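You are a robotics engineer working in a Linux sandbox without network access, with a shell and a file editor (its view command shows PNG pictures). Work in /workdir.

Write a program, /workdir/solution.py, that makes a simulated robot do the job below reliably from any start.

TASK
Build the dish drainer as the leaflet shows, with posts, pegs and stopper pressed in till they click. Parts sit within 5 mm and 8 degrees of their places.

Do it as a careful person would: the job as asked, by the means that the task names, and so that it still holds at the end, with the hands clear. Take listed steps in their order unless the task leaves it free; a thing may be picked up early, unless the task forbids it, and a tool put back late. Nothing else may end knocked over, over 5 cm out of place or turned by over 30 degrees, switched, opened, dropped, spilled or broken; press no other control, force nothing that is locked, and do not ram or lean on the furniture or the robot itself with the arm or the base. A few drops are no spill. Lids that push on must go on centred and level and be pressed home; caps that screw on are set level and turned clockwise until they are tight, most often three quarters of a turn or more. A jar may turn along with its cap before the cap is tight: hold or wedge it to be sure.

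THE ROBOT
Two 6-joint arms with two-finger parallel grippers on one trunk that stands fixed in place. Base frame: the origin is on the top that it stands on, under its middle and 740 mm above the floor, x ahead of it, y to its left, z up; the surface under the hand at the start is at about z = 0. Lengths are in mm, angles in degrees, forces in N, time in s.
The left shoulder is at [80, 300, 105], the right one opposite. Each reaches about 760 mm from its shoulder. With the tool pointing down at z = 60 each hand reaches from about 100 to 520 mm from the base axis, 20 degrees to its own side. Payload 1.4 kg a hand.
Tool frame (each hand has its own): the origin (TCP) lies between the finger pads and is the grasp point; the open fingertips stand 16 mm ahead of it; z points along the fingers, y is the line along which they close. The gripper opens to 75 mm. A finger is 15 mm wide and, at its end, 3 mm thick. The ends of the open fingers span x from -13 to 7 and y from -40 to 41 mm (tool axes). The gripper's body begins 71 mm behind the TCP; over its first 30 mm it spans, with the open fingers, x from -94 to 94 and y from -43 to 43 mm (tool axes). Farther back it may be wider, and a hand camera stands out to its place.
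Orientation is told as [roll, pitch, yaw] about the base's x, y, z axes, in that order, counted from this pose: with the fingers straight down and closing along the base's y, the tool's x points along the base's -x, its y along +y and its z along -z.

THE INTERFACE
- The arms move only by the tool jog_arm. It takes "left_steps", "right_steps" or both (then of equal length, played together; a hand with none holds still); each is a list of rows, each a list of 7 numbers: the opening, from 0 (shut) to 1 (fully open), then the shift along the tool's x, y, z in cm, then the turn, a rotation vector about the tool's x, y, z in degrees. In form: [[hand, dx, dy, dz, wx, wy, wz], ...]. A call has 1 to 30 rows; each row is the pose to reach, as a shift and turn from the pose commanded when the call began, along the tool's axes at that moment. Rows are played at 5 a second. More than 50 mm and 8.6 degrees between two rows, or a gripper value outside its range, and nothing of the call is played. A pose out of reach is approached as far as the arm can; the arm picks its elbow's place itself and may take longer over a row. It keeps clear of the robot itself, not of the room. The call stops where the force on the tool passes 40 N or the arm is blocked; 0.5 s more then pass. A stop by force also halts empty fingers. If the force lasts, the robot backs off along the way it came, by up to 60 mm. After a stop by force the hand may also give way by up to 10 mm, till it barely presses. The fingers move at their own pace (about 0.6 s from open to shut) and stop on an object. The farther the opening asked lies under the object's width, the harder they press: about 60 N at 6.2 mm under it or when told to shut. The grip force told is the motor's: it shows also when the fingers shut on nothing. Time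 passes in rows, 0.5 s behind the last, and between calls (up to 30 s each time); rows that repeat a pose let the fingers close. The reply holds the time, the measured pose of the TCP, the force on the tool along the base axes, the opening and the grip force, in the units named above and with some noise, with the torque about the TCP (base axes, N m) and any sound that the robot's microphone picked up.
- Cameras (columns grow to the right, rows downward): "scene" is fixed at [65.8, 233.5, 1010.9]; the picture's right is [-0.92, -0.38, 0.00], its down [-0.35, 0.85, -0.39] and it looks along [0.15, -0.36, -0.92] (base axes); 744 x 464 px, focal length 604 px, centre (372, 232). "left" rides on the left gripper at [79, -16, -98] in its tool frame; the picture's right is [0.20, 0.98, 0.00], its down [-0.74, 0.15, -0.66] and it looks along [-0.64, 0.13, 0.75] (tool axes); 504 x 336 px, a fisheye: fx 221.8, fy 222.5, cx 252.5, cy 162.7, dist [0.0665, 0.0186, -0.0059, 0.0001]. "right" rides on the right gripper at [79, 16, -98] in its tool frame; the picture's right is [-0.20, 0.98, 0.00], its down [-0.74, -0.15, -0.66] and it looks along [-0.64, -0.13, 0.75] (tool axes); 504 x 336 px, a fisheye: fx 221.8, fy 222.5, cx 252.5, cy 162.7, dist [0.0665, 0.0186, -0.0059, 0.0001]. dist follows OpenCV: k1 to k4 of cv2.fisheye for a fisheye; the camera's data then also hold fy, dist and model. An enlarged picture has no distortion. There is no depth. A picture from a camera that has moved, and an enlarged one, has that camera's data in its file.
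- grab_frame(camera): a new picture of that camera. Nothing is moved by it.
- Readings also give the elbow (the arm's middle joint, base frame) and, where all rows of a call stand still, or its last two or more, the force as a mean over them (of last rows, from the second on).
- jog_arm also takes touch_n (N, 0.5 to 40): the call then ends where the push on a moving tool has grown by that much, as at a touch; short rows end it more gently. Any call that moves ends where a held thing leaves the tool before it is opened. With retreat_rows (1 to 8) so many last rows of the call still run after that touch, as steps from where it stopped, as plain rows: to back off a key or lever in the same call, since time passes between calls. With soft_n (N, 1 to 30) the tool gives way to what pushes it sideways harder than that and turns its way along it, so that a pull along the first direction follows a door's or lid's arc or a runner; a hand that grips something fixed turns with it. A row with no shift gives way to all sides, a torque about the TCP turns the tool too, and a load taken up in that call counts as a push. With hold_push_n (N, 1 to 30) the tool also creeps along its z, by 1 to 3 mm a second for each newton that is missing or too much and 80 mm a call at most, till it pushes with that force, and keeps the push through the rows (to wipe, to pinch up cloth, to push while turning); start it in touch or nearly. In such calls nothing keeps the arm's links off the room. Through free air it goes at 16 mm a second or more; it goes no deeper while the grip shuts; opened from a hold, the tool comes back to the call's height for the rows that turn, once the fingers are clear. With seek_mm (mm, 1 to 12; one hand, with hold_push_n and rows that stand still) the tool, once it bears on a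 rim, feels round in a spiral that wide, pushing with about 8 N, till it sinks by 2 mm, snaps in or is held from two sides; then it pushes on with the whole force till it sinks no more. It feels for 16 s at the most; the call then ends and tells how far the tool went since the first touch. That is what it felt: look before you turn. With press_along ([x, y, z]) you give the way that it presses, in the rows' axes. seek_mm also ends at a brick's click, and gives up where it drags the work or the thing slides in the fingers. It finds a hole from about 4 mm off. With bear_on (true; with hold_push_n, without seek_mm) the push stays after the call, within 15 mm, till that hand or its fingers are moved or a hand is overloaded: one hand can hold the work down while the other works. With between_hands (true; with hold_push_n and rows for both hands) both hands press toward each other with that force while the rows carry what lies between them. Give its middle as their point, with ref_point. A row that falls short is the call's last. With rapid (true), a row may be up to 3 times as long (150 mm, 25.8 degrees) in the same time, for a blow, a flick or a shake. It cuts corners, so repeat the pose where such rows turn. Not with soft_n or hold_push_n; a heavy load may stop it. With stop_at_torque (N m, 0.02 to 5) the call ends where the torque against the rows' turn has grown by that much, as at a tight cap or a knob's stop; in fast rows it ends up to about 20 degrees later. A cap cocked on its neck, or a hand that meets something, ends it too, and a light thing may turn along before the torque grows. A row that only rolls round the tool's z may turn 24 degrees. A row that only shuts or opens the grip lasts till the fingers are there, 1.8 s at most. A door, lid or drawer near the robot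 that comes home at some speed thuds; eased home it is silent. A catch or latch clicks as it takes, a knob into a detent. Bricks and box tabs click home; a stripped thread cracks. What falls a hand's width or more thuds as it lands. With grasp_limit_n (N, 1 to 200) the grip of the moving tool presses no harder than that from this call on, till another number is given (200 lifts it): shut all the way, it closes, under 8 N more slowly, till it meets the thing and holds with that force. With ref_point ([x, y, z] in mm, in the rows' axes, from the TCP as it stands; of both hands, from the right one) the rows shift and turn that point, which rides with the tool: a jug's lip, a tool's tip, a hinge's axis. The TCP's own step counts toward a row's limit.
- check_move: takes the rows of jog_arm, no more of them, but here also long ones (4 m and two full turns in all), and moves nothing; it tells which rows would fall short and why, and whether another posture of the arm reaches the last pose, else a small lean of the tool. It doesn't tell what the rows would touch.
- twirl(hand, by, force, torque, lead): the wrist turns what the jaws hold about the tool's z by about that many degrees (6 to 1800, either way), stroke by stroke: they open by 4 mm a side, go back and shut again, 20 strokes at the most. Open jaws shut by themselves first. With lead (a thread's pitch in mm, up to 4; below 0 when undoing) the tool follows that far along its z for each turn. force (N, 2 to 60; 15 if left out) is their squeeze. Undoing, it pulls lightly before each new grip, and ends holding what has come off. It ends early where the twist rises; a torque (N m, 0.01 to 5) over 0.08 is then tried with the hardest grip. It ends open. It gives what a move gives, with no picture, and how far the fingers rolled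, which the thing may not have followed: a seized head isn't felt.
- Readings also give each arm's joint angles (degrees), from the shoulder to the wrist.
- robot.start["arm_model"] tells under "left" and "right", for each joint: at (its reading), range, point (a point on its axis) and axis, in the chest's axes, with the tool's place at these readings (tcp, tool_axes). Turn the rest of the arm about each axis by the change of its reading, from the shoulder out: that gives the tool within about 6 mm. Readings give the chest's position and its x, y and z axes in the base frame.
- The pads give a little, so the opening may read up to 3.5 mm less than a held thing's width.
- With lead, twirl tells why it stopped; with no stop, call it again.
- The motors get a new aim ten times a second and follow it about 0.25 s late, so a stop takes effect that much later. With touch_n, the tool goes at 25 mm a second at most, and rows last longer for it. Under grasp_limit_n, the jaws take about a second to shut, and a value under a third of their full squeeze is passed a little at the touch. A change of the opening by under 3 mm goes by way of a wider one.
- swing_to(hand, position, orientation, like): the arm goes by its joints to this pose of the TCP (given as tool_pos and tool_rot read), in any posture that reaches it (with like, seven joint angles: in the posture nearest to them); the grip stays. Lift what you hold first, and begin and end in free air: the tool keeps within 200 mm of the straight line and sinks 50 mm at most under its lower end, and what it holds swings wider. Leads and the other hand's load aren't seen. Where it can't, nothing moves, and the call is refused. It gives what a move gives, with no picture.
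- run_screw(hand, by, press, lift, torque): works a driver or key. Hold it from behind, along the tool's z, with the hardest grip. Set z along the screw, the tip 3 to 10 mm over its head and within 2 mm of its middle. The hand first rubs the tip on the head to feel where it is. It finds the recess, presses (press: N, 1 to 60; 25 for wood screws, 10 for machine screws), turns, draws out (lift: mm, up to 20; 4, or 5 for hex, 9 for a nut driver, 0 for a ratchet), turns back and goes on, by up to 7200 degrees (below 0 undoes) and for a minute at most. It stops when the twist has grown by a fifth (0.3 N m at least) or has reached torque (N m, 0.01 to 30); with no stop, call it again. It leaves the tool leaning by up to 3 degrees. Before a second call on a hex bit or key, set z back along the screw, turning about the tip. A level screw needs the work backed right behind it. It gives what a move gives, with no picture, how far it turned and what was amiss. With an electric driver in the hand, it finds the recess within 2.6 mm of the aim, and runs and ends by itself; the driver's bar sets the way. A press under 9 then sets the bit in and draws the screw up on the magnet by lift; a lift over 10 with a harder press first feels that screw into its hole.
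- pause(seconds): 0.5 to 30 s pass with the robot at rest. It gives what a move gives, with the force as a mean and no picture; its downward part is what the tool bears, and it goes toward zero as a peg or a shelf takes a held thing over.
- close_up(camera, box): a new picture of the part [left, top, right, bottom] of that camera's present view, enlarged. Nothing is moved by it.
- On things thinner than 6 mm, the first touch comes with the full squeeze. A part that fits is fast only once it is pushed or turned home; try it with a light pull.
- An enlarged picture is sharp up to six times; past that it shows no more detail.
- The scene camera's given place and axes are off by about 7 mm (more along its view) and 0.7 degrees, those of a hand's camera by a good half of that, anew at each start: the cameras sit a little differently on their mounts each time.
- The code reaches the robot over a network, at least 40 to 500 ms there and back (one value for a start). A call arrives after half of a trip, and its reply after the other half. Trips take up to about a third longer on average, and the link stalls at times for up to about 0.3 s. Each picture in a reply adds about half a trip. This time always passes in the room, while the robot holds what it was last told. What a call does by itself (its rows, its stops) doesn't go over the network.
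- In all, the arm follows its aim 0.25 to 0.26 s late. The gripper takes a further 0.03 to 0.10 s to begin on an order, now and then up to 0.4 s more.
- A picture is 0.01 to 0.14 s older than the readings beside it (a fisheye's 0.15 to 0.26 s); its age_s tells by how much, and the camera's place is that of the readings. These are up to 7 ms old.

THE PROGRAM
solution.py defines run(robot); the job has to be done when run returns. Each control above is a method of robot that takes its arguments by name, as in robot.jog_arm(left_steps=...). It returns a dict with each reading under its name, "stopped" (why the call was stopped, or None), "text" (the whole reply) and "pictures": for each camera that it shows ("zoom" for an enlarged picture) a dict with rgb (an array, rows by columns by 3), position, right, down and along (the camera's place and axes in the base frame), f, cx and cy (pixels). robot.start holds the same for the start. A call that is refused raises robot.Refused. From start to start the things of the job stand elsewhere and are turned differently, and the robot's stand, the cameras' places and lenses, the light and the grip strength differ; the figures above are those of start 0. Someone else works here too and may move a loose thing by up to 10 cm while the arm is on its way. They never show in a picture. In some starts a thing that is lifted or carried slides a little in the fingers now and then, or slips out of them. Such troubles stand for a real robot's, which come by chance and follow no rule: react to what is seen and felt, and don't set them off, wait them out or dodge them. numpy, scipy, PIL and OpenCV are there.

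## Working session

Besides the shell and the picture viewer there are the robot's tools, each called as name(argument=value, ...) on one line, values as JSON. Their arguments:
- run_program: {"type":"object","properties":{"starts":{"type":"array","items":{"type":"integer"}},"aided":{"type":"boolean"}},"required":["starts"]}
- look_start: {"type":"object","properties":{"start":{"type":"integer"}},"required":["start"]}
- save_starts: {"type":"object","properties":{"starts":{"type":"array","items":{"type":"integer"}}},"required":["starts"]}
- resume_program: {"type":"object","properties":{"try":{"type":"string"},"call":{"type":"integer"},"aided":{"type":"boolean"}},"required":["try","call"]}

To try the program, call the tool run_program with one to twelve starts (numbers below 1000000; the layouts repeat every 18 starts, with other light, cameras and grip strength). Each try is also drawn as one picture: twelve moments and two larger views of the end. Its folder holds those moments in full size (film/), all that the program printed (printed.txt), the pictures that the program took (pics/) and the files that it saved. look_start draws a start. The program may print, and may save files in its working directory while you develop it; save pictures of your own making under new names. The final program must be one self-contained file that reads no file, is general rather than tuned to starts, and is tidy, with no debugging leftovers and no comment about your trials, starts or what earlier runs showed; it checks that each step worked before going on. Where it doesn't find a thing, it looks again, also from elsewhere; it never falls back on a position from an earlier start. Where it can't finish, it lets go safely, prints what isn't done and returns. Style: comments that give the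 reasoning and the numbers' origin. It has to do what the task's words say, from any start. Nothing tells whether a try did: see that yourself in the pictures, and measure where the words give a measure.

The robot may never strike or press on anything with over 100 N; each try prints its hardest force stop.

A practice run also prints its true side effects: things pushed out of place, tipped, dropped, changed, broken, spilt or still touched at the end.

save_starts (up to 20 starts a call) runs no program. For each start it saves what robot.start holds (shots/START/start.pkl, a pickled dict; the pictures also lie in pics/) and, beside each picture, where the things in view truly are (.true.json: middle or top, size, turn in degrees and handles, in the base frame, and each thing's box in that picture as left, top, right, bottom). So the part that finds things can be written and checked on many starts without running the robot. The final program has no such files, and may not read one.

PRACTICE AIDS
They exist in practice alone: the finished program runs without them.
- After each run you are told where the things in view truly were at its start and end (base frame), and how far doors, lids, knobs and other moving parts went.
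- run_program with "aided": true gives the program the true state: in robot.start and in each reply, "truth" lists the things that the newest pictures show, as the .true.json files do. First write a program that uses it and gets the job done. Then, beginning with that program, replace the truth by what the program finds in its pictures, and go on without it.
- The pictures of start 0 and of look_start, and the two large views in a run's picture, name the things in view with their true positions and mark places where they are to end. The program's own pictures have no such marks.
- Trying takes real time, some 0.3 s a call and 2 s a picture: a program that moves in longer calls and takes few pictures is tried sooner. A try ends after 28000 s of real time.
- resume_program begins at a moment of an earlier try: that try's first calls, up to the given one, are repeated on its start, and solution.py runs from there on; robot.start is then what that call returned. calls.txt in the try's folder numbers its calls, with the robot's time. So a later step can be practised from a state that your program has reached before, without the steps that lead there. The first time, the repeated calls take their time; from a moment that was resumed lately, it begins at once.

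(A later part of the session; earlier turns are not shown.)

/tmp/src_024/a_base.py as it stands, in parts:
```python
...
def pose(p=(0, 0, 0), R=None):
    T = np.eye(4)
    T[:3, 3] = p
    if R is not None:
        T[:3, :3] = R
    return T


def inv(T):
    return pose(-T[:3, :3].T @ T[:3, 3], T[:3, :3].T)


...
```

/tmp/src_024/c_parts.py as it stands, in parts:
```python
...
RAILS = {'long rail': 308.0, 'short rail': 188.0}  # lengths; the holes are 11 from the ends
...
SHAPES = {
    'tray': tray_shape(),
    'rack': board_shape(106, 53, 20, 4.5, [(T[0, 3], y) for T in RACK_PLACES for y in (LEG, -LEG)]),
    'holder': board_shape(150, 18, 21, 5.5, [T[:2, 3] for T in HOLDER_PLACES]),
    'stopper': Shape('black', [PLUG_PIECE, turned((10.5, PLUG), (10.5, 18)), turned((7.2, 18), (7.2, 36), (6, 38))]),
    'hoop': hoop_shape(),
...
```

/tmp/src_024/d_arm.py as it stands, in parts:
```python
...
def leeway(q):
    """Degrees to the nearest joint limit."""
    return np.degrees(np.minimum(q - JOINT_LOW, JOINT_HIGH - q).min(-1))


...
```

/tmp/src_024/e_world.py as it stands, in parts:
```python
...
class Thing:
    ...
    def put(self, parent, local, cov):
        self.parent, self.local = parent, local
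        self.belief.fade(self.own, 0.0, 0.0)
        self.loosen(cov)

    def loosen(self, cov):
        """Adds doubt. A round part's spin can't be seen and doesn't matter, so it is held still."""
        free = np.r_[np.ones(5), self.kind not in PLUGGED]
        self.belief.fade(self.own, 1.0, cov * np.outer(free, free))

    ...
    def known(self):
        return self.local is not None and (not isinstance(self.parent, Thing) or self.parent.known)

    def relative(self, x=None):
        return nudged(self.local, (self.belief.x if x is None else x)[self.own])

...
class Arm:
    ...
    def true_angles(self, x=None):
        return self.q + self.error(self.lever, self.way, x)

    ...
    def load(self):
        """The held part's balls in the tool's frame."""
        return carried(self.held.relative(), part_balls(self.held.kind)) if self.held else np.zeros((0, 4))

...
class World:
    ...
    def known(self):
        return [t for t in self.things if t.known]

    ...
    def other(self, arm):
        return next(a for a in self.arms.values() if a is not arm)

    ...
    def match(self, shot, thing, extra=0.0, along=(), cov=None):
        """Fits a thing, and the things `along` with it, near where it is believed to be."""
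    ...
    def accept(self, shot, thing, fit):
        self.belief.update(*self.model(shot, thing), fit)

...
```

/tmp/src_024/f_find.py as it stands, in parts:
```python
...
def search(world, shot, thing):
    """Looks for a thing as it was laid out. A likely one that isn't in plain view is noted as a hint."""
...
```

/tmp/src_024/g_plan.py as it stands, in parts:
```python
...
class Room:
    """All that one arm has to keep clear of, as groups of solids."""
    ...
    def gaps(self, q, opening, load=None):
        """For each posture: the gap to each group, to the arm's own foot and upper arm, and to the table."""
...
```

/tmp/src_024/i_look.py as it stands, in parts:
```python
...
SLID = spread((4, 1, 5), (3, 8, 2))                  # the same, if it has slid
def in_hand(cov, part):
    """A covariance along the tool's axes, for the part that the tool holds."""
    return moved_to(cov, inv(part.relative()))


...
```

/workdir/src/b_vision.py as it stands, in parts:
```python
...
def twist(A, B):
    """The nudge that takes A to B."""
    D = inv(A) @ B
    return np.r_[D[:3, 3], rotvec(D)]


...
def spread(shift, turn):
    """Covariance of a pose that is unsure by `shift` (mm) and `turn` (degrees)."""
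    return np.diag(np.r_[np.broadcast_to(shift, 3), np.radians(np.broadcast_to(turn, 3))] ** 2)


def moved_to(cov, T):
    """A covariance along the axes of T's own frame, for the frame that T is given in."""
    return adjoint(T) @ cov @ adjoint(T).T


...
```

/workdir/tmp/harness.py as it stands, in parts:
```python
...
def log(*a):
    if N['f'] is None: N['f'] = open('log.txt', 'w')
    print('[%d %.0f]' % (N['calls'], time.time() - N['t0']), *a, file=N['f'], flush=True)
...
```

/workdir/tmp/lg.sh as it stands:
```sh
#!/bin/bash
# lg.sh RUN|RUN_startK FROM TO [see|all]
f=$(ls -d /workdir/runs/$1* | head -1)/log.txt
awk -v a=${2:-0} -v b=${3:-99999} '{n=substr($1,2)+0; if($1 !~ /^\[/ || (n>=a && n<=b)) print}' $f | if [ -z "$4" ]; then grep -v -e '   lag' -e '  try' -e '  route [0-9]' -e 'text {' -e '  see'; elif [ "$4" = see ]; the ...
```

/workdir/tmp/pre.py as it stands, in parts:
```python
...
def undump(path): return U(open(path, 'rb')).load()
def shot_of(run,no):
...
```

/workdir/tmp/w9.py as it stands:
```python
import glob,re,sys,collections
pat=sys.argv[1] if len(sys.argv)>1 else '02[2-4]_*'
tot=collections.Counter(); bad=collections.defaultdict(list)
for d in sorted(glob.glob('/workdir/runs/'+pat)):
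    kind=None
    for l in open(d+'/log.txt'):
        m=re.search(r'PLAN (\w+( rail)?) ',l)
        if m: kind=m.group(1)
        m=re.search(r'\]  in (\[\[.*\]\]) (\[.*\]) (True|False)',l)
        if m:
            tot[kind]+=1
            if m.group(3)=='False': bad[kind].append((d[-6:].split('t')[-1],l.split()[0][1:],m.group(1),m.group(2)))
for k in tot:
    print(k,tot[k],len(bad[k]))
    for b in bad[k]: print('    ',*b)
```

```bash
cd /workdir; python3 tmp/w9.py | grep -v "^cup" | awk 'BEGIN{p=1} {print}' | cut -c1-150 | grep -A12 -e "^hoop" -e "^peg" -e "rail" | grep -v "^--" | head -60; tmp/lg.sh 024_start34 345 400 see | cut -c1-200 | head -90
```

```text
hoop 119 5
     24 41 [[-0.9, 0.3, 17.8], [-1.1, 0.3, 17.6]] [-4.2  0.3  3.9]
     26 126 [[3.3, -0.3, 16.0], [3.0, -0.3, 15.5]] [-4.1 -3.6  0.9]
     27 135 [[0.9, -3.4, 18.5], [1.0, -3.4, 19.3]] [0.6 0.9 5.4]
     32 68 [[1.1, -1.6, 14.5], [1.1, -1.6, 14.5]] [3.8 2.7 7. ]
     42 76 [[-2.0, -1.0, 13.1], [-2.3, -1.0, 13.4]] [-0.6 -0.5 11.6]
post 78 0
peg 46 6
     21 226 [[-0.1, -0.0, 13.1]] [-4.3  1.3  5.9]
     21 235 [[0.8, -0.4, 12.1]] [-4.  -1.7 11.7]
     21 244 [[0.9, 2.3, 12.4]] [-3.  -1.8 10.3]
     28 267 [[8.8, 0.1, 14.0]] [ 1.2 -1.8  8.2]
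     34 250 [[-0.4, 0.5, 11.9]] [-0.3  0.3 11.6]
     42 254 [[1.6, 0.1, 10.2]] [0.1 0.5 2.9]
     21 290 [[0.2, -1.1, 8.0], [0.2, -1.1, 8.0]] [1.2 0.  4.6]
     22 243 [[-0.4, -0.6, 7.6], [-0.6, -0.5, 7.4]] [ 1.8 -1.3 13. ]
     24 268 [[-0.4, -1.0, 11.1], [-0.3, -1.1, 11.3]] [ 2.2  0.3 14.2]
     41 268 [[1.0, 0.5, 11.8], [0.9, 0.6, 11.8]] [-1.3 -0.5  3.1]
     26 342 [[-0.0, -1.8, 10.6], [-0.0, -1.8, 10.9]] [-2.6 -1.3  6. ]
     26 358 [[-0.4, -1.3, 7.1], [-0.4, -1.2, 7.3]] [-4.3 -2.9  8.7]
long rail 42 8
     29 340 [[-1.1, 3.3, 26.1], [-1.1, 4.4, 28.1]] [-1.4  1.4 23.2]
     29 363 [[0.5, 2.7, 30.9], [1.4, 0.2, 7.8]] [-0.4 -2.8  4.6]
     31 329 [[-0.7, -2.7, 28.5], [-0.3, 0.6, 14.9]] [0.5 1.  5.3]
     31 348 [[2.9, -3.1, 27.5], [3.1, -14.2, 27.1]] [ 0.2 -7.  35.1]
     32 423 [[1.1, 2.3, 19.9], [1.3, 4.5, 31.8]] [7.9 2.4 1. ]
     37 407 [[-5.3, 1.0, 24.6], [-5.2, 2.0, 31.5]] [ 0.6 -0.1 23.8]
     37 469 [[-0.1, 0.7, 28.7], [-0.1, 0.3, 27.6]] [ 1.  -1.2 14.2]
     38 386 [[-2.2, -1.1, 13.8], [-1.3, 3.6, 35.3]] [0.3 1.  4.6]
short rail 37 5
     34 371 [[-6.1, 0.9, 16.4], [-6.1, -1.3, 20.1]] [ 0.6 -1.  17.7]
     34 386 [[7.9, 0.3, 18.5], [7.9, -0.9, 16.8]] [ 0.9 -1.3 20.4]
     34 397 [[-6.7, 0.7, 2.6], [-5.5, 0.8, 21.9]] [ 6.9 -2.3  4.5]
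     34 408 [[-2.5, 1.0, 3.7], [-1.6, -0.0, 20.4]] [ 5.1 -1.6  4.2]
     34 427 [[-9.3, 0.4, 15.7], [-9.2, -0.1, 18.2]] [-3.9 -0.7 23.1]
[345 1390]   see scene tray 0.86 274 [-0.05 -0.04 -0.1   0.01  0.06 -0.03] [ 403.37 -264.06   -2.79] True
[345 1390]   see scene long rail 0.92 291 [-0.34  0.11  0.4   0.24  0.04 -0.  ] [ 322.14 -267.31   79.53] True
[345 1390]  above [[-0.9, -0.7, 20.0], [-0.8, -0.8, 20.6]] 0.39
[345 1390]  half [[-0.9, -0.7, 20.0], [-0.8, -0.8, 20.6]] [-0.1 -0.3  0.8]
[346 1398]  in [[-0.4, -2.0, 0.6], [-0.4, -1.2, 1.3]] [-0.2 -0.3  1.2] True
[349 1404]   see right tray 0.75 140 [ 0.25 -0.58  0.13 -0.01  0.   -0.07] [ 402.8  -264.27   -2.76] True
[349 1404]   see right long rail 0.98 205 [-0.23 -0.75 -0.67 -2.54  0.09 -0.07] [ 321.23 -266.78   58.82] True
[349 1405] MARK done 16 long rail
[350 1409] PLAN short rail right 3.2 [79.   0.  19.9] [ 0.21  0.   -0.98] [ 125.16 -163.38    0.24] [0. 0. 1.] 18 
[351 1412]  near 0.9 22.5
[353 1420]   see right holder 0.99 143 [ 0.01  1.53  0.47  0.18  0.17 -0.14] [234.2  -22.06   0.38] True
[353 1420]   see right short rail 1.0 56 [-0.28 -1.27 -0.82 -0.04  0.08 -0.21] [390.9  -74.26  -0.17] True
[353 1421]   see right short rail 0.91 99 [ 1.77 -0.18  0.07  0.01 -0.04  0.11] [ 125.64 -161.91    0.26] True
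[353 1421]  pre [-2.53  1.08  0.18 -0.17 -0.43  0.08]
[354 1424]  at [-1.04  0.74  0.28 -0.42 -0.16 -0.18] [-0.2 -0.5  1.8]
[355 1426]  shut 17.4 [-1.2   0.78 -0.09 -0.43 -0.26 -0.26] [-0.9 -1.9  2.2]
[356 1429]  put cost [1.36]
[356 1429]  near 1.5 16.1
[359 1449]   see right tray 0.74 52 [-0.05 -0.39  0.08 -0.01 -0.02  0.19] [ 402.67 -264.55   -2.78] True
[359 1450]   see right short rail 0.86 145 [ 2.06  0.74 -0.49 -3.14 -1.16 -1.01] [ 410.66 -408.41  103.11] True
[359 1450]  tips [[2.6, -2.5, 33.5], [2.7, 1.1, 29.3]] 1.13
[360 1455]  above [[2.6, -2.5, 33.5], [2.7, 1.1, 29.3]] 1.13
[361 1462]  aim  [[-6.6, -0.6, 21.3], [-6.5, -1.3, 25.7]]
[362 1465]   see right tray 0.76 69 [ 0.1   1.33  0.02  0.05  0.05 -0.16] [ 403.4  -264.6    -2.78] True
[362 1466]  tips [[-7.5, -0.2, 21.3], [-7.5, -1.4, 25.9]] 0.99
[363 1475]  aim  [[-6.0, 0.3, 21.7], [-6.0, -0.9, 25.3]]
[364 1477]   see right tray 0.77 70 [-0.33  0.32  0.1  -0.01  0.04 -0.01] [ 403.6  -264.53   -2.77] True
[364 1477]  tips [[-6.4, 0.0, 21.6], [-6.3, -1.1, 25.2]] 0.94
[365 1485]  aim  [[-6.0, 0.4, 21.4], [-6.0, -0.5, 24.4]]
[366 1487]   see right tray 0.78 69 [ 0.21  0.14 -0.11 -0.01  0.01 -0.01] [ 403.67 -264.6    -2.77] True
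[366 1487]  tips [[-6.0, 0.5, 21.6], [-6.0, -0.5, 24.5]] 0.91
[367 1496]  aim  [[-5.5, 0.6, 21.2], [-5.5, -0.2, 24.1]]
[368 1500]   see right tray 0.79 69 [-0.11  0.21  0.04  0.01  0.01 -0.02] [ 403.73 -264.56   -2.77] True
[368 1500]  tips [[-5.5, 0.5, 21.4], [-5.5, -0.2, 24.5]] 0.9
[370 1514]   see right tray 0.86 85 [ 0.77 -0.84 -1.68 -0.51 -0.34 -0.31] [ 403.85 -264.59   -2.77] True
[370 1514]   WIDER short rail 0.51 88
[370 1514]   see right short rail 0.79 137 [ 0.84 -0.79  4.13 -1.43  0.85  0.74] [ 403.73 -408.02   90.87] True
[371 1520]  above [[-5.2, 1.5, 17.9], [-5.2, -1.6, 20.3]] 1.83
[371 1520]  half [[-5.2, 1.5, 17.9], [-5.2, -1.6, 20.3]] [ 0.6 -1.  17.7]
[371 1520]  in [[-6.1, 0.9, 16.4], [-6.1, -1.3, 20.1]] [ 0.6 -1.  17.7] False
[374 1531]   see right tray 0.76 72 [ 0.47 -0.77 -0.24 -0.09 -0.01  0.01] [ 403.36 -264.98   -2.78] True
[374 1532]   see right short rail 0.88 143 [ 0.81  0.02  0.23 -0.1  -0.21  0.02] [ 403.08 -407.75  112.59] True
[374 1532]  tips [[-5.7, 1.8, 39.8], [-5.7, -0.4, 41.9]] 1.42
[375 1536]  above [[-5.7, 1.8, 39.8], [-5.7, -0.4, 41.9]] 1.42
[375 1536]  aside [[-5.7, 1.8, 39.8], [-5.7, -0.4, 41.9]] 1.42 False
[376 1542]  aim  [[-2.9, -0.1, 20.8], [-2.9, -0.8, 22.3]]
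[377 1545]   see right tray 0.81 69 [ 0.88  0.43  0.08  0.03 -0.   -0.07] [ 403.61 -265.51   -2.78] True
[377 1546]  tips [[-3.3, 0.8, 20.4], [-3.3, -0.1, 22.2]] 1.33
[378 1554]  aim  [[-2.7, 0.7, 20.7], [-2.7, -0.2, 22.2]]
[379 1556]   see right tray 0.8 69 [ 0.24  0.48  0.15  0.07  0.01 -0.02] [ 403.74 -265.63   -2.77] True
[379 1557]  tips [[-2.7, 1.1, 20.9], [-2.7, 0.4, 22.6]] 1.3
[380 1566]  aim  [[-2.6, 0.4, 20.8], [-2.6, -0.4, 22.1]]
[381 1570]   see right tray 0.77 67 [ 0.15  0.25  0.08  0.03  0.02 -0.02] [ 403.82 -265.71   -2.76] True
[381 1570]  tips [[-2.5, 0.8, 21.1], [-2.5, -0.1, 22.6]] 1.29
[382 1577]  aim  [[-2.6, 0.3, 20.7], [-2.6, -0.5, 22.3]]
[383 1580]   see right tray 0.81 68 [ 0.1  -0.2  -0.09 -0.04 -0.01  0.04] [ 403.8  -265.75   -2.77] True
[383 1582]  tips [[-2.4, 0.3, 20.7], [-2.4, -0.4, 22.2]] 1.28
[385 1596]   see right tray 0.87 78 [-0.2  -1.59 -1.2  -0.66 -0.35 -0.27] [ 403.92 -265.74   -2.76] True
[385 1596]   WIDER short rail 0.74 124
[385 1596]   see right short rail 0.86 147 [10.86 -0.19  2.04 -0.25  0.08  0.38] [ 418.36 -409.7    89.74] True
[386 1604]  above [[9.2, 0.1, 19.9], [9.3, -2.0, 16.5]] 2.0
[386 1604]  half [[9.2, 0.1, 19.9], [9.3, -2.0, 16.5]] [ 0.9 -1.3 20.4]
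[386 1604]  in [[7.9, 0.3, 18.5], [7.9, -0.9, 16.8]] [ 0.9 -1.3 20.4] False
[389 1615]   see right tray 0.81 55 [ 0.02 -0.62  0.13 -0.01  0.04 -0.01] [ 403.42 -265.87   -2.74] True
[389 1615]   see right short rail 0.83 136 [ 0.01 -0.03 -0.08 -0.04  0.44 -0.02] [ 416.69 -408.54  111.03] True
[389 1615]  tips [[7.9, 1.0, 40.2], [7.9, -0.1, 38.7]] 1.41
[390 1619]  above [[7.9, 1.0, 40.2], [7.9, -0.1, 38.7]] 1.41
[390 1619]  aside [[7.9, 1.0, 40.2], [7.9, -0.1, 38.7]] 1.41 False
[390 1619]  put cost [8.8]
[390 1619]  near 0.8 16.1
[392 1627]   see right tray 0.82 77 [0.74 0.51 0.21 0.06 0.03 0.  ] [ 403.65 -266.38   -2.73] True
[393 1631]  aim  [[-0.7, 0.7, 21.2], [-0.7, 0.3, 20.8]]
[394 1634]   see right tray 0.77 75 [ 0.02 -0.2  -0.09 -0.06 -0.    0.06] [ 403.68 -266.42   -2.73] True
[394 1634]  tips [[-0.4, 0.6, 21.5], [-0.4, 0.2, 21.0]] 1.25
[396 1644]   see right tray 0.75 77 [-0.42 -0.1   0.12 -0.16 -0.11 -0.12] [ 403.77 -266.41   -2.72] True
[396 1645]   WIDER short rail 0.48 87
[396 1645]   see right short rail 0.79 154 [-1.06 -0.29  5.49 -0.06  5.93  0.02] [ 403.15 -409.65   83.67] True
[397 1650]  above [[-6.4, 0.3, 2.4], [-5.3, 0.1, 21.4]] 4.39
[397 1650]  half [[-6.4, 0.3, 2.4], [-5.3, 0.1, 21.4]] [ 6.9 -2.3  4.5]
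[397 1650]  in [[-6.7, 0.7, 2.6], [-5.5, 0.8, 21.9]] [ 6.9 -2.3  4.5] False
[400 1658]   see right tray 0.81 83 [-0.08 -0.23  0.02 -0.06  0.04 -0.08] [ 403.71 -266.42   -2.72] True
[400 1658]   see right short rail 0.86 156 [ 5.18  0.09  0.29  0.17 -0.38  0.05] [ 407.66 -409.    112.69] True
[400 1659]  tips [[-2.0, 0.8, 31.9], [-1.0, 0.9, 50.1]] 1.56
```

```bash
cd /workdir; tmp/lg.sh 024_start34 356 368 all | grep -e lag -e route | cut -c1-220; cat > tmp/x1.py <<'E'
exec(open('/workdir/tmp/pre.py').read())
w,name,pic,gain,aim=undump('/workdir/runs/024_start34/st/shot0364.pkl')
arm=w.arms['right']; q=arm.true_angles(); print('q',np.degrees(q),'read',np.degrees(arm.q),'leeway',leeway(arm.q))
r=Room(w,arm,[arm.held]); g=r.gaps(q[None],arm.opening,arm.load())[0]
names=[t.kind for t in w.known() if t is not arm.held and t.parent is not arm]
print([(n,round(v,1)) for n,v in zip(names+['?%d'%k for k in range(20)],g) if v<39]); print(w.wall, arm.pose())
E
python3 tmp/x1.py
```

```text
[356 1429]   route 3 0 15.1 [15.08 16.11] [ 42.27 121.39] 188 True
[358 1446]    lag [ 0.09  0.07  0.17  0.14 -0.09  0.08] [-1.  1. -1.  1. -1. -1.] band [0.08 0.21 0.2  0.41 0.28 0.51] bias [-0.   -0.11 -0.01 -0.05  0.02 -0.1 ] [-4.1  1.3 -2.3]
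[361 1462]    lag [-0.01 -0.21  0.41 -1.61 -0.71  0.37] [ 1. -1.  1. -1.  1.  1.] band [0.06 0.23 0.17 0.44 0.3  0.49] bias [ 0.03 -0.09  0.05  0.   -0.01 -0.07] [ 6.2 -2.   3. ]
[363 1475]    lag [ 0.04 -0.06  0.25 -1.47 -0.32  0.57] [ 1. -1.  1. -1.  1.  1.] band [0.06 0.23 0.17 0.44 0.3  0.49] bias [ 0.03 -0.09  0.05  0.   -0.01 -0.07] [ 5.3 -2.3  3.7]
[365 1485]    lag [-0.03  0.39 -0.58 -0.82 -0.41  0.38] [ 1. -1.  1. -1.  1.  1.] band [0.06 0.23 0.17 0.44 0.3  0.49] bias [ 0.03 -0.09  0.05  0.   -0.01 -0.07] [ 6.7 -1.9  3.9]
[367 1496]    lag [ 0.02  0.2  -0.29 -0.94 -0.21  0.34] [ 1. -1.  1. -1.  1.  1.] band [0.06 0.23 0.17 0.44 0.3  0.49] bias [ 0.03 -0.09  0.05  0.   -0.01 -0.07] [ 5.5 -1.7  3.6]
q [-14.74  42.2   35.34  95.18  -5.79 -16.93] read [-13.24  41.69  34.93  93.64  -5.54 -16.19] leeway 8.162442516631861
[('long rail', np.float64(21.1)), ('long rail', np.float64(24.9)), ('cup', np.float64(15.2)), ('cup', np.float64(17.7)), ('post', np.float64(5.9)), ('post', np.float64(9.4))]
[array([  71.89, -696.46,    0.  ]), array([ 469.81, -704.21,    0.  ])] [[  -0.99   -0.05    0.15  479.23]
 [  -0.04    1.      0.07 -406.14]
 [  -0.15    0.06   -0.99  111.16]
 [   0.      0.      0.      1.  ]]
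```

View /workdir/runs/024_start34/st/fit0364.jpg

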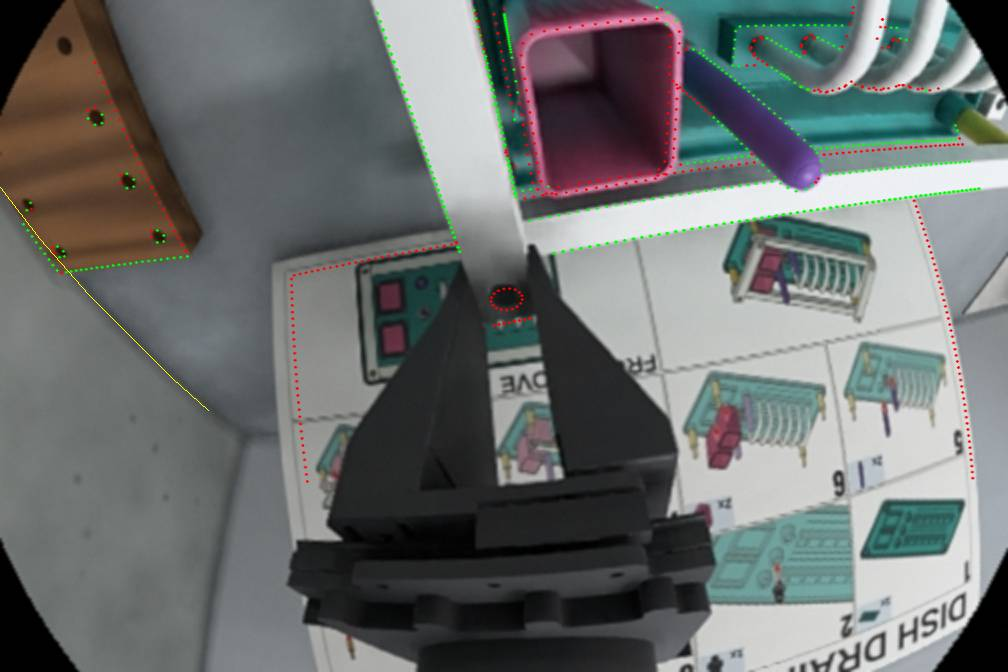

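```bash
cd /workdir; python3 - <<'E'
import pickle,numpy as np
rec=pickle.load(open('runs/024_start34/rec.pkl','rb'))
for n,k,a,r,dt in rec:
    if 355<=n<=400 and k in('jog_arm','swing_to'):
        print(n,k,r.get('right_tool_pos'),r.get('right_tool_rot'),r.get('right_ft_force'),r.get('right_wrist_torque'),r.get('right_joint angles'),r.get('right_grip_width'))
E
```

```text
355 jog_arm [132.5, -74.1, 22.1] [-0.8, -13.7, 83.7] [-0.9, -1.9, 2.2] [0.04, 0.01, 0.06] [72.9, -6.0, 0.0, 133.6, 38.9, 88.2, -10.5] 17.4
356 jog_arm [133.5, -72.5, 45.3] [-0.9, -14.4, 83.8] [-0.8, -0.5, -2.2] [0.11, 0.0, 0.04] [72.8, -8.4, 0.0, 130.0, 44.0, 88.2, -10.7] 17.4
357 jog_arm [496.4, -398.6, 128.7] [-0.7, -13.7, 2.2] [-1.6, -0.2, -0.7] [-0.01, -0.05, -0.01] [-12.4, 39.8, 0.0, 49.1, 77.6, 87.2, -14.2] 17.4
358 jog_arm [496.3, -398.9, 127.9] [-0.6, -13.7, 2.1] [-4.1, 1.3, -2.3] [-0.05, -0.09, -0.06] [-12.5, 39.9, 0.0, 49.0, 77.6, 87.2, -14.2] 17.4
361 jog_arm [488.3, -397.2, 116.0] [2.3, -10.6, 3.2] [6.2, -2.0, 3.0] [0.01, 0.4, 0.1] [-13.2, 41.7, 0.0, 48.8, 80.1, 84.8, -16.2] 17.4
363 jog_arm [489.3, -397.0, 116.5] [2.6, -10.9, 3.2] [5.3, -2.3, 3.7] [0.03, 0.39, 0.09] [-13.2, 41.7, 0.0, 48.7, 79.9, 84.4, -16.2] 17.4
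365 jog_arm [489.5, -396.3, 116.2] [2.5, -11.1, 3.1] [6.7, -1.9, 3.9] [0.01, 0.41, 0.09] [-13.1, 41.3, 0.0, 49.3, 79.3, 84.5, -16.0] 17.4
367 jog_arm [490.0, -396.4, 115.9] [2.7, -11.1, 3.0] [5.5, -1.7, 3.6] [-0.03, 0.27, 0.09] [-13.2, 41.6, 0.0, 48.8, 79.6, 84.3, -15.9] 17.4
369 jog_arm [488.1, -396.2, 108.3] [2.4, -11.7, 2.9] [0.6, -1.0, 17.7] [0.0, 0.38, 0.08] [-13.2, 39.5, 0.0, 54.3, 75.6, 84.5, -15.8] 17.4
372 swing_to [487.8, -396.9, 110.3] [2.2, -12.0, 2.9] [-1.9, -0.1, 2.8] [-0.07, -0.02, 0.0] [-13.2, 39.1, 0.0, 54.4, 75.5, 84.5, -15.8] 17.4
373 jog_arm [487.5, -396.0, 130.4] [2.0, -12.0, 2.9] [-5.9, 1.4, -3.7] [-0.01, -0.08, 0.03] [-13.1, 40.3, 0.0, 47.7, 81.0, 84.8, -15.7] 17.4
376 jog_arm [490.2, -398.1, 111.9] [4.1, -12.2, 2.0] [6.2, -2.2, 2.7] [0.01, 0.2, 0.09] [-14.0, 40.4, 0.0, 52.0, 77.0, 82.7, -15.8] 17.4
378 jog_arm [490.6, -398.0, 111.9] [4.2, -12.2, 2.0] [7.0, -1.6, 3.4] [-0.02, 0.2, 0.04] [-14.0, 40.6, 0.0, 51.6, 77.2, 82.6, -15.7] 17.4
380 jog_arm [490.9, -398.4, 112.1] [4.2, -12.3, 2.0] [6.2, -2.5, 2.2] [0.01, 0.23, 0.06] [-14.1, 40.6, 0.0, 51.6, 77.1, 82.6, -15.8] 17.4
382 jog_arm [490.9, -398.9, 112.0] [4.3, -12.2, 1.9] [6.7, -2.8, 2.0] [0.02, 0.16, 0.06] [-14.2, 40.8, 0.0, 51.2, 77.4, 82.4, -15.9] 17.4
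384 jog_arm [490.3, -398.4, 107.8] [3.8, -13.4, 1.9] [0.9, -1.3, 20.4] [0.04, 0.25, 0.06] [-14.1, 38.4, 0.0, 56.2, 73.4, 82.7, -15.7] 17.7
387 swing_to [490.3, -398.7, 110.1] [3.7, -13.7, 1.9] [2.4, 0.0, 7.4] [0.02, -0.06, 0.01] [-14.1, 38.2, 0.0, 56.1, 73.5, 82.7, -15.7] 17.7
388 jog_arm [489.3, -398.3, 129.3] [3.7, -13.7, 1.9] [-6.9, 1.4, -2.5] [-0.03, -0.06, 0.04] [-14.1, 39.3, 0.0, 49.8, 78.7, 82.7, -15.6] 17.7
391 jog_arm [481.5, -400.8, 120.1] [4.6, -13.3, 1.1] [6.0, -1.7, 2.2] [-0.02, 0.03, -0.05] [-15.0, 37.0, 0.0, 55.7, 75.7, 82.0, -15.8] 17.7
393 jog_arm [481.6, -399.5, 111.2] [4.6, -13.4, 1.5] [4.7, -1.8, 0.3] [0.05, 0.02, 0.06] [-14.8, 36.4, 0.0, 58.7, 73.2, 81.8, -16.0] 17.7
395 jog_arm [478.1, -399.4, 95.6] [4.5, -12.5, 1.3] [6.9, -2.3, 4.5] [0.05, 0.47, 0.05] [-14.8, 36.0, 0.0, 63.0, 70.3, 82.2, -15.9] 17.7
398 swing_to [477.8, -399.8, 95.4] [4.5, -12.4, 1.3] [2.0, -0.9, 0.0] [0.0, 0.0, 0.01] [-14.8, 36.0, 0.0, 63.0, 70.3, 82.3, -15.9] 17.7
399 jog_arm [477.0, -399.5, 124.4] [4.4, -12.4, 1.2] [-5.5, 1.9, -3.1] [0.03, -0.05, 0.04] [-14.8, 36.9, 0.0, 54.9, 77.5, 82.3, -15.8] 17.7
```

```bash
cd /workdir; cat tmp/pre.py | head -60; cat tmp/w7.py; sed -n 100,135p src/b_vision.py
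```

```text
import glob
exec(''.join(open(f).read() for f in sorted(glob.glob('/workdir/src/*.py')))+open('/workdir/tmp/dev.py').read())
def truth(i):
    seen={}
    for c in ['scene','left','right']:
        for t in json.load(open(f'/workdir/shots/{i}/pics/000_{c}.true.json'))['things']: seen[(t['name'],tuple(t['centre']))]=t
    return list(seen.values())
def start(i): return pickle.load(open(f'/workdir/shots/{i}/start.pkl','rb'))
import types
_mod = types.ModuleType('sol'); sys.modules['sol'] = _mod
for _k, _v in list(globals().items()):
    if isinstance(_v, type) and _v.__module__ == __name__: _v.__module__ = 'sol'; setattr(_mod, _k, _v)
class U(pickle.Unpickler):
    def persistent_load(self, k): return None if k == 'robot' else SHAPES[k]
def undump(path): return U(open(path, 'rb')).load()
def shot_of(run,no):
    d=glob.glob('/workdir/runs/%s*'%run)[0]
    w,name,pic,gain,aim=undump(d+'/st/shot%04d.pkl'%no)
    if pic['rgb'].ndim<3: pic['rgb']=cv2.imdecode(pic['rgb'],1)
    w.belief.P=w.belief.P.astype(float)+1e-9*np.eye(len(w.belief.P))*np.diag(w.belief.P)
    if 'jars' in w.__dict__:
        w.jar_rays=w.rays_to(w.__dict__.pop('jars')); y=w.__dict__.pop('wall'); w.wall_rays=w.rays_to([(100,y,0),(500,y,0)]) if y else []
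    for t in w.things: t.__dict__.setdefault('given_up',False); t.__dict__.setdefault('home',False); t.__dict__.setdefault('leads',[]); t.__dict__.setdefault('shots',[])
    s=Shot(w,name,pic); 
    if np.abs(aim-np.eye(4)).max()>1e-9:
        fake=types.SimpleNamespace(view=types.SimpleNamespace(gain=gain,given=s.view.given@inv(aim))); s=Shot(w,name,pic,fake)
    s.no=no
    return w,s
def keep(*a): pass
def show(*a): pass
def mark(*a): pass
def brief(t): return t
# first in-hand measurement of every part after its pick: how far from the assumed grip
import glob,re,sys
for d in sorted(glob.glob('/workdir/runs/02[2-4]_*')):
    out=[];kind=None;armed=False
    for l in open(d+'/log.txt'):
        m=re.search(r'PLAN (\w+( rail)?) ',l)
        if m: kind=m.group(1); armed=False
        if ' put cost' in l: armed=True
        m=re.search(r'see (left|right) '+str(kind)+r' ([\d.]+) (\d+) \[([^\]]*)\]',l)
        if armed and m:
            v=[float(x) for x in m.group(4).split()]; armed=False
            if max(map(abs,v[:3]))>2.5 or max(map(abs,v[3:5]))>3 or float(m.group(2))<0.4: out.append('%s %s(%s|%s)'%(l.split()[0][1:],kind[:6],m.group(2),','.join('%.0f'%x for x in v)))
    print(d[-11:],' '.join(out))
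        return soft(low, 0.6, 1.1) * soft(1 - low / top, 0.35, 0.2)
    if name == 'pale':  # white in the hand's shadow
        return soft(low, 0.45, 0.8) * soft(1 - low / top, 0.35, 0.2)
    if name == 'grey':  # white in deep shadow, tinged by the tray
        return soft(low, 0.2, 0.35) * soft(1 - low / top, 0.5, 0.35)
    if name == 'tinged':  # a coloured part near the tray, which it mirrors
        return soft((g - r) / top, 0.38, 0.2)
    if name == 'black':
        return soft(top, 0.8, 0.55) * soft(top - low, 0.3, 0.2)
    raise ValueError(name)


# For each kind of edge: the material on its inner side, and the mix of r, g, b that is larger
# there than outside. A linear mix puts the steepest point of a blurred edge at the true edge.
# Any other kind is the outline of that material: a change of colour, with none of it outside.
EDGE_KINDS = {
    'teal top': ('teal', (0.4, 0.4, 0.4)), 'pink top': ('pink', (0.3, 0.5, 0.4)),
    'wood': ('wood', (1.5, 0.0, -1.5)), 'white': ('pale', (0.5, 0.1, 0.4)),
    'white on teal': ('grey', (2.0, -0.55, -0.5)), 'black': ('black', (-0.33, -0.33, -0.33)),
    'paper': ('paper', (1.5, 0.5, -1.5)), 'teal': ('teal', (-1.0, 0.5, 0.5)),
    **{colour + ' on teal': (colour, None) for colour in ('pink', 'purple', 'yellow')},
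}


SHADE = 0.5


def look_up(img, uv):
    uv = np.asarray(uv, np.float32)
    flat_uv = uv.reshape(uv.shape[0], -1, 2)
    out = cv2.remap(img, flat_uv, None, cv2.INTER_LINEAR, borderMode=cv2.BORDER_REPLICATE)
    return out.reshape(uv.shape[:-1] + img.shape[2:])


# ---------------------------------------------------------------- shapes
```

```bash
cd /workdir; cat > tmp/x2.py <<'E'
exec(open('/workdir/tmp/pre.py').read())
import re
np.set_printoptions(precision=1,suppress=True,linewidth=200)
cases=[]
for d in sorted(glob.glob('/workdir/runs/02[2-4]_*')):
    kind=None;armed=False
    for l in open(d+'/log.txt'):
        m=re.search(r'PLAN (\w+( rail)?) ',l)
        if m: kind=m.group(1); armed=False; fresh=True
        if ' put cost' in l and fresh: armed=True; fresh=False
        m=re.search(r'^\[(\d+).*see (left|right) '+str(kind),l)
        if armed and m:
            armed=False
            if 'rail' in kind: cases.append((d.split('/')[-1],int(m.group(1)),kind))
full={k:SHAPES[k] for k in RAILS}
res={}
for run,no,kind in cases:
    row=[]
    for name in ('out/loose','out/tight','top/loose','top/tight'):
        SHAPES[kind]=full[kind] if name[0]=='o' else SHAPES['laid '+kind]
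        w,s=shot_of(run,no); part=s.arm.held
        if name.endswith('tight'):
            part.put(s.arm,part.relative(),moved_to(spread((0.9, 0.4, 1.1), (0.4, 0.6, 0.6)),inv(part.relative())))
        before=part.relative()
        fit=w.match(s,part); other=w.match(s,part,in_hand(SLID if name.endswith('loose') else spread((4,1,5),(0.6,8,2)),part))
        wide=other.share>max(fit.share+0.05,0.4) and other.count>fit.count+3 and other.surprise<20
        if wide: part.loosen(in_hand(SLID if name.endswith('loose') else spread((4,1,5),(0.6,8,2)),part)); fit=other
        w.accept(s,part,fit)
        d=twist(before,part.relative())*[1,1,1,57.3,57.3,57.3]
        res.setdefault((name,kind),[]).append(np.r_[d,fit.share,wide])
        if name in('out/loose','top/tight'): row.append('%s %.2f%s'%(d,fit.share,'W' if wide else ' '))
    SHAPES[kind]=full[kind]
    if len(sys.argv)>1: print(run[-2:],no,kind[0],*row)
np.set_printoptions(precision=2)
for k,v in res.items():
    v=np.array(v); print(k,len(v),'med',np.median(v,0),'mad',1.48*np.median(np.abs(v-np.median(v,0)),0)[:6],'rms',np.sqrt((v**2).mean(0))[:6],'wide',v[:,7].sum())
E
time python3 tmp/x2.py
```

```text
Traceback (most recent call last):
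  File "/workdir/tmp/x2.py", line 24, in <module>
    before=part.relative()
           ^^^^^^^^^^^^^
AttributeError: 'NoneType' object has no attribute 'relative'

real	0m34.244s
user	1m7.130s
sys	0m0.475s
```

```bash
cd /workdir; sed -i "s/        w,s=shot_of(run,no); part=s.arm.held/        w,s=shot_of(run,no); part=s.arm.held\n        if part is None: continue/" tmp/x2.py; export OMP_NUM_THREADS=1 OPENBLAS_NUM_THREADS=1; time python3 tmp/x2.py v | cut -c1-150
```

```text
21 334 l [-0.1 -0.5 -1.4 -1.9 -0.1  0.1] 0.81  [-0.   0.1 -0.7  0.  -0.   0.1] 0.80 
21 356 l [ 0.3 -0.6 -0.2 -2.4 -0.2 -0.1] 1.00  [ 0.1  0.1  0.2  0.  -0.  -0.1] 1.00 
21 376 s [ 0.4  0.2 -0.1  0.1  0.1  0.2] 0.93  [ 0.1  0.2 -0.  -0.   0.1  0.2] 0.92 
21 397 s [-0.1 -0.5  0.9 -2.1  0.2  0.2] 0.76  [-0.1  0.1  0.8 -0.   0.1  0. ] 0.78 
28 342 l [ 0.1  0.3  0.7 -1.8  0.2  0.1] 0.82  [-0.2  0.7  1.   0.   0.3  0.1] 0.87 
28 366 l [-0.2 -0.   0.2 -1.6  0.1  0. ] 1.00  [-0.2  0.4  0.4 -0.   0.2  0. ] 1.00 
28 390 s [ 1.   0.6 -1.4  0.1  0.3  0.3] 0.90  [-0.1  0.6 -1.3 -0.   0.3  0.3] 0.89 
28 427 s [-6.4 -0.8  1.2  0.1  0.1 -0.9] 0.80W [-0.  -0.5  0.4  0.2 -0.1 -0.4] 0.79 
18 285 l [ 0.2 -0.3  0.4 -0.9 -0.2  0.2] 0.71  [-0.5  1.3  3.   0.1  0.7 -0.3] 0.79 
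18 311 l [ 0.3 -0.4 -0.6 -1.9 -0.4 -0.1] 0.87  [ 0.2  0.  -0.5  0.  -0.4 -0.1] 0.85 
18 337 s [ 0.2  0.8 -0.4  0.1  0.2  0.7] 0.95  [-0.2  0.8 -0.4 -0.1  0.2  0.6] 0.92 
18 356 s [ 1.   0.2 -0.   0.3 -0.1 -0.1] 0.72  [ 0.8  0.1  0.2  0.   0.  -0.1] 0.76 
20 437 l [-0.2  0.1  1.7 -3.3  0.5 -0.4] 0.99  [-0.3  0.9  2.5  0.   0.7 -0.4] 0.97 
22 288 l [-0.1 -0.5 -0.5 -3.4  0.2  0.2] 0.73  [-0.1  0.4  0.3  0.   0.4  0. ] 0.73 
22 312 l [-0.2 -0.2  1.9 -4.6  0.7 -0.3] 0.98  [-0.3  1.   2.6 -0.1  1.1 -0.5] 0.96 
22 337 s [ 0.6  0.5 -0.7 -0.4  0.   0.4] 0.81  [-0.   0.6 -0.5 -0.   0.1  0.4] 0.76 
22 355 s [-0.7  0.1  1.5 -4.3  0.7 -0.6] 0.78  [-5.3  1.9  4.8  0.1  1.  -0.3] 0.81W
24 453 l [-1.5  2.4  7.9  1.  -9.7  1.3] 0.86W [-0.8  2.1  7.7  0.6 -8.4  1. ] 0.88W
41 293 l [-1.2 -1.1 -1.7 -4.4 -0.4  0.1] 0.92  [-0.8  0.  -0.8  0.1 -0.1 -0. ] 1.00 
41 316 l [ 0.1 -0.3 -0.3  0.3 -0.2  0.3] 0.96  [ 0.1 -0.3 -0.3  0.  -0.2  0.3] 0.93 
41 340 s [ 0.7  0.4  0.1 -0.2  0.   0.3] 0.74  [ 0.2  0.4  0.1 -0.   0.1  0.3] 0.67 
41 359 s [ 0.1 -0.1 -0.5 -0.9 -0.   0.3] 0.87  [-6.2  0.7  1.4  0.1  3.6 -1. ] 0.87W
26 400 l [ 0.  -0.2  0.2 -0.9 -0.2 -0.1] 0.79  [-0.9  3.7  5.8  0.1  0.1 -0.2] 0.86W
26 421 l [-0.4 -0.3  2.4 -5.6  1.1 -0.7] 0.99  [-0.3  2.   5.5  0.1  0.4 -0.5] 0.98W
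26 443 s [ 1.8 -0.1  2.3 -0.3 -0.  -0.1] 0.82  [-0.4 -0.8  0.6 -0.  -0.2 -0.3] 0.71 
26 463 s [ 1.3  0.4 -0.4  0.7 -0.1 -0.1] 0.89  [ 0.7  0.2  0.1  0.   0.1 -0.1] 0.90 
29 300 l [-1.2 -0.1 -0.4 -1.3  0.1  0.1] 0.86  [-1.1  0.1 -0.2  0.   0.2  0. ] 0.88 
29 324 l [ 0.1 -0.7 -1.1 -2.2 -0.4  0.3] 0.99  [ 0.1 -0.1 -0.5  0.  -0.2  0.2] 0.98 
29 399 s [ 0.8  0.   0.5 -0.6 -0.1  0.1] 0.79  [0.3 0.1 0.2 0.  0.1 0. ] 0.71 
29 420 s [-0.4 -0.7 -0.6 -0.7  0.2 -0.4] 0.94  [-0.5 -0.5 -0.5  0.1  0.2 -0.4] 0.92 
31 296 l [-0.2  0.2  0.6 -1.2  0.7  0.2] 0.72  [-3.  -0.3 -5.7 -0.2  7.5 -0.8] 0.74W
31 318 l [-0.3 -0.2  1.  -2.2  1.1 -0.2] 0.84  [-1.4 -0.1 -0.7  0.   4.4 -0.9] 0.85W
31 384 s [ 0.6  0.8 -0.8  0.2  0.3  0.4] 0.89  [ 0.   0.8 -0.8 -0.   0.3  0.4] 0.82 
31 404 s [ 0.3 -0.3 -0.3 -1.5  0.4 -0.3] 0.95  [-0.   0.1 -0.1  0.1  0.4 -0.4] 0.95 
32 385 l [-0.5  2.6  3.4  1.  -0.1 -0.3] 0.78W [-0.5  1.7  2.9  0.2  0.9 -0.9] 0.72 
32 409 l [-0.2 -0.1  0.5 -0.6  0.  -0.3] 0.62  [-0.7  1.9  3.8  0.3  1.3 -1. ] 0.63 
32 456 l [-0.3 -0.4  1.4 -4.4  0.8 -0.3] 0.97  [ 0.2 -0.2 -1.3  0.  -0.4  0.1] 0.89 
32 478 s [ 1.  -0.1 -1.3 -0.7  0.2  0.2] 0.79  [-4.   2.1  1.8  0.1  1.3 -0.5] 0.77W
32 499 s [ 0.1  0.3 -0.   0.7  0.1  0.1] 0.80  [0.  0.2 0.  0.  0.1 0.2] 0.86 
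33 335 l
33 345 l [-1.  -0.2  0.2 -3.8 -0.6  0.5] 0.86  [-0.7  0.5 -0.1  0.1  0.1  0.3] 1.00 
33 390 l [ 0.3 -1.2 -1.4 -4.7 -0.9  0.2] 0.88  [ 0.2 -0.1 -0.8  0.  -0.4  0.2] 0.87 
33 413 s [-0.1  0.7 -0.3  0.2  0.1  0.4] 0.53  [-0.2  0.6 -0.4  0.   0.1  0.4] 0.45 
33 432 s [ 1.1 -0.3  2.6 -4.3 -0.2 -0.2] 0.69  [-0.6  1.3  4.9  0.   0.3 -0.1] 0.65W
34 310 l [-0.4 -1.  -1.1 -3.3 -0.2 -0.3] 0.88  [-0.2 -0.1 -0.5  0.  -0.1 -0.3] 1.00 
34 333 l [ 0.5 -0.2 -2.7  0.7 -0.9  0.1] 0.91  [ 0.4 -0.2 -2.   0.1 -0.7  0.1] 0.99 
34 359 s [ 2.   0.6 -0.6 -3.1 -1.2 -1. ] 0.85  [ 1.2  1.6  0.7  0.1 -0.7 -1. ] 0.76 
34 451 s [-0.4 -0.   0.2 -0.4 -0.   0.6] 0.83  [-0.4  0.1  0.4 -0.1 -0.   0.6] 0.78 
35 328 l [-2.8 -0.4  2.6 -4.4 -3.   0.2] 0.88W [-2.7 -0.5 -2.  -0.  -0.3 -0.3] 1.00W
35 376 l [ 0.6 -0.2 -1.2  0.6 -0.4  0.2] 0.99  [ 0.1 -0.3 -1.   0.  -0.3  0.2] 0.99 
35 403 s [ 1.   0.5  0.3 -0.3  0.   0.4] 0.73  [ 0.5  0.6  0.4 -0.   0.1  0.4] 0.67 
35 425 s [ 0.5 -0.2 -0.9 -0.8  0.2  0.1] 0.90  [-0.   0.1 -0.4  0.   0.2  0.1] 0.85 
37 395 l [ 0.5 -0.9  1.3 -4.  -1.  -1. ] 0.98  [ 0.5  1.1  5.2  0.1 -2.9 -0.5] 1.00W
37 440 l [ 0.1 -0.2  0.1 -0.5 -0.   0. ] 0.79  [-0.6  1.5  3.2  0.1  1.2 -0.7] 0.83 
37 461 l [-0.1 -0.5  1.3 -0.8 -0.1  0.2] 0.79  [-1.2  2.6  6.1 -0.1  0.2  0. ] 0.90W
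37 496 l [-1.   2.6  5.1  1.1  0.  -0. ] 0.86W [-1.   2.6  5.7  0.1  0.2 -0.1] 0.85W
37 543 s
37 553 s [ 0.6  0.1 -0.1 -0.2  0.3  0.2] 0.93  [ 0.   0.1 -0.1 -0.   0.3  0.1] 0.85 
37 575 s [ 1.1  0.6  0.6  1.4 -0.1  0.2] 0.76  [ 0.6  0.2  0.9 -0.  -0.   0.2] 0.78 
38 346 l [ 0.6 -0.1 -0.3 -1.7 -0.2  0.1] 0.90  [ 0.9  0.1  0.2 -0.  -0.  -0.1] 0.85 
38 372 l [ 1.1 -0.1 -1.7  1.2 -0.6  0.3] 0.90W [ 0.4 -0.4 -1.6  0.  -0.6  0.3] 0.88 
38 416 s [ 0.4 -0.4 -0.2 -0.3  0.2 -0.3] 0.82  [ 0.2 -0.4 -0.1  0.   0.1 -0.3] 0.81 
38 439 s [ 0.5 -0.4  0.  -0.8  0.1 -0.1] 0.81  [ 0.2  0.1 -0.   0.2  0.1 -0.6] 0.83 
39 362 l [-0.1 -0.4 -0.4 -2.9  0.3 -0.2] 0.74  [-0.   0.3  0.4 -0.   0.3 -0.2] 0.75 
39 390 l [ 0.2 -1.  -0.7 -4.5 -0.3  0.1] 1.00  [ 0.1  0.2  0.  -0.  -0.2  0.1] 0.98 
39 413 s [ 0.8  0.2 -0.8 -0.1  0.4  0.1] 0.90  [ 0.2  0.3 -0.5  0.   0.4  0.1] 0.84 
39 463 s [-0.1  0.5  2.5 -3.6  1.1 -0.6] 0.76  [-0.8  1.4  3.3  0.   1.2 -0.7] 0.77 
42 330 l [-0.3  0.3 -0.3 -4.8 -0.3  0.7] 0.72W [-0.   0.3  0.1  0.   0.1  0.2] 0.79 
42 356 l [  2.2   0.1 -10.    1.   -1.4   0.1] 0.79W [  0.1  -0.3 -10.6   0.1  -0.3  -0.2] 0.89W
42 393 s
42 402 s [ 1.9 -0.7 -0.9 -0.7  0.  -0.4] 0.82  [ 0.4 -0.1  0.1  0.1 -0.1 -0.2] 0.80 
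42 454 s [ 0.7 -1.  -0.5 -2.2  0.2 -0.8] 0.67  [-3.3 -0.4 -0.4  0.3  3.2 -1.9] 0.63W
('out/loose', 'long rail') 37 med [-0.11 -0.23  0.13 -1.86 -0.17  0.1   0.87  0.  ] mad [0.43 0.3  1.68 2.33 0.41 0.23] rms [0.8  0.87 2.59 2.81 1.76 
('out/tight', 'long rail') 37 med [ 0.07 -0.22 -1.05 -0.23 -0.21  0.04  0.82  0.  ] mad [0.28 0.37 1.24 0.44 0.36 0.21] rms [0.86 0.74 3.07 0.9  2.46 
('top/loose', 'long rail') 37 med [-0.21  0.22  0.09  0.09  0.07 -0.07  0.88  0.  ] mad [0.57 0.47 1.81 0.57 0.55 0.37] rms [0.84 1.16 2.79 1.69 2.13 
('top/tight', 'long rail') 37 med [-0.19  0.15  0.09  0.03  0.06 -0.07  0.88  0.  ] mad [0.51 0.61 1.68 0.05 0.45 0.3 ] rms [0.87 1.17 3.43 0.13 2.1  
('out/loose', 'short rail') 32 med [ 0.61  0.05 -0.17 -0.35  0.09  0.11  0.81  0.  ] mad [0.63 0.59 0.69 0.68 0.18 0.39] rms [1.43 0.49 1.01 1.56 0.36
('out/tight', 'short rail') 32 med [ 0.54  0.11 -0.13 -0.07  0.05  0.12  0.81  0.  ] mad [0.5  0.49 0.7  0.14 0.21 0.36] rms [1.56 0.51 0.75 0.49 0.33
('top/loose', 'short rail') 32 med [-0.03  0.32  0.04  0.11  0.17 -0.02  0.81  0.  ] mad [0.49 0.68 0.79 0.57 0.19 0.44] rms [2.1  0.81 1.65 0.47 1.31
('top/tight', 'short rail') 32 med [-0.01  0.18  0.07  0.01  0.14 -0.02  0.79  0.  ] mad [0.45 0.59 0.65 0.05 0.2  0.45] rms [1.75 0.77 1.48 0.09 0.95
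real	0m55.638s
user	0m55.642s
sys	0m0.682s
```

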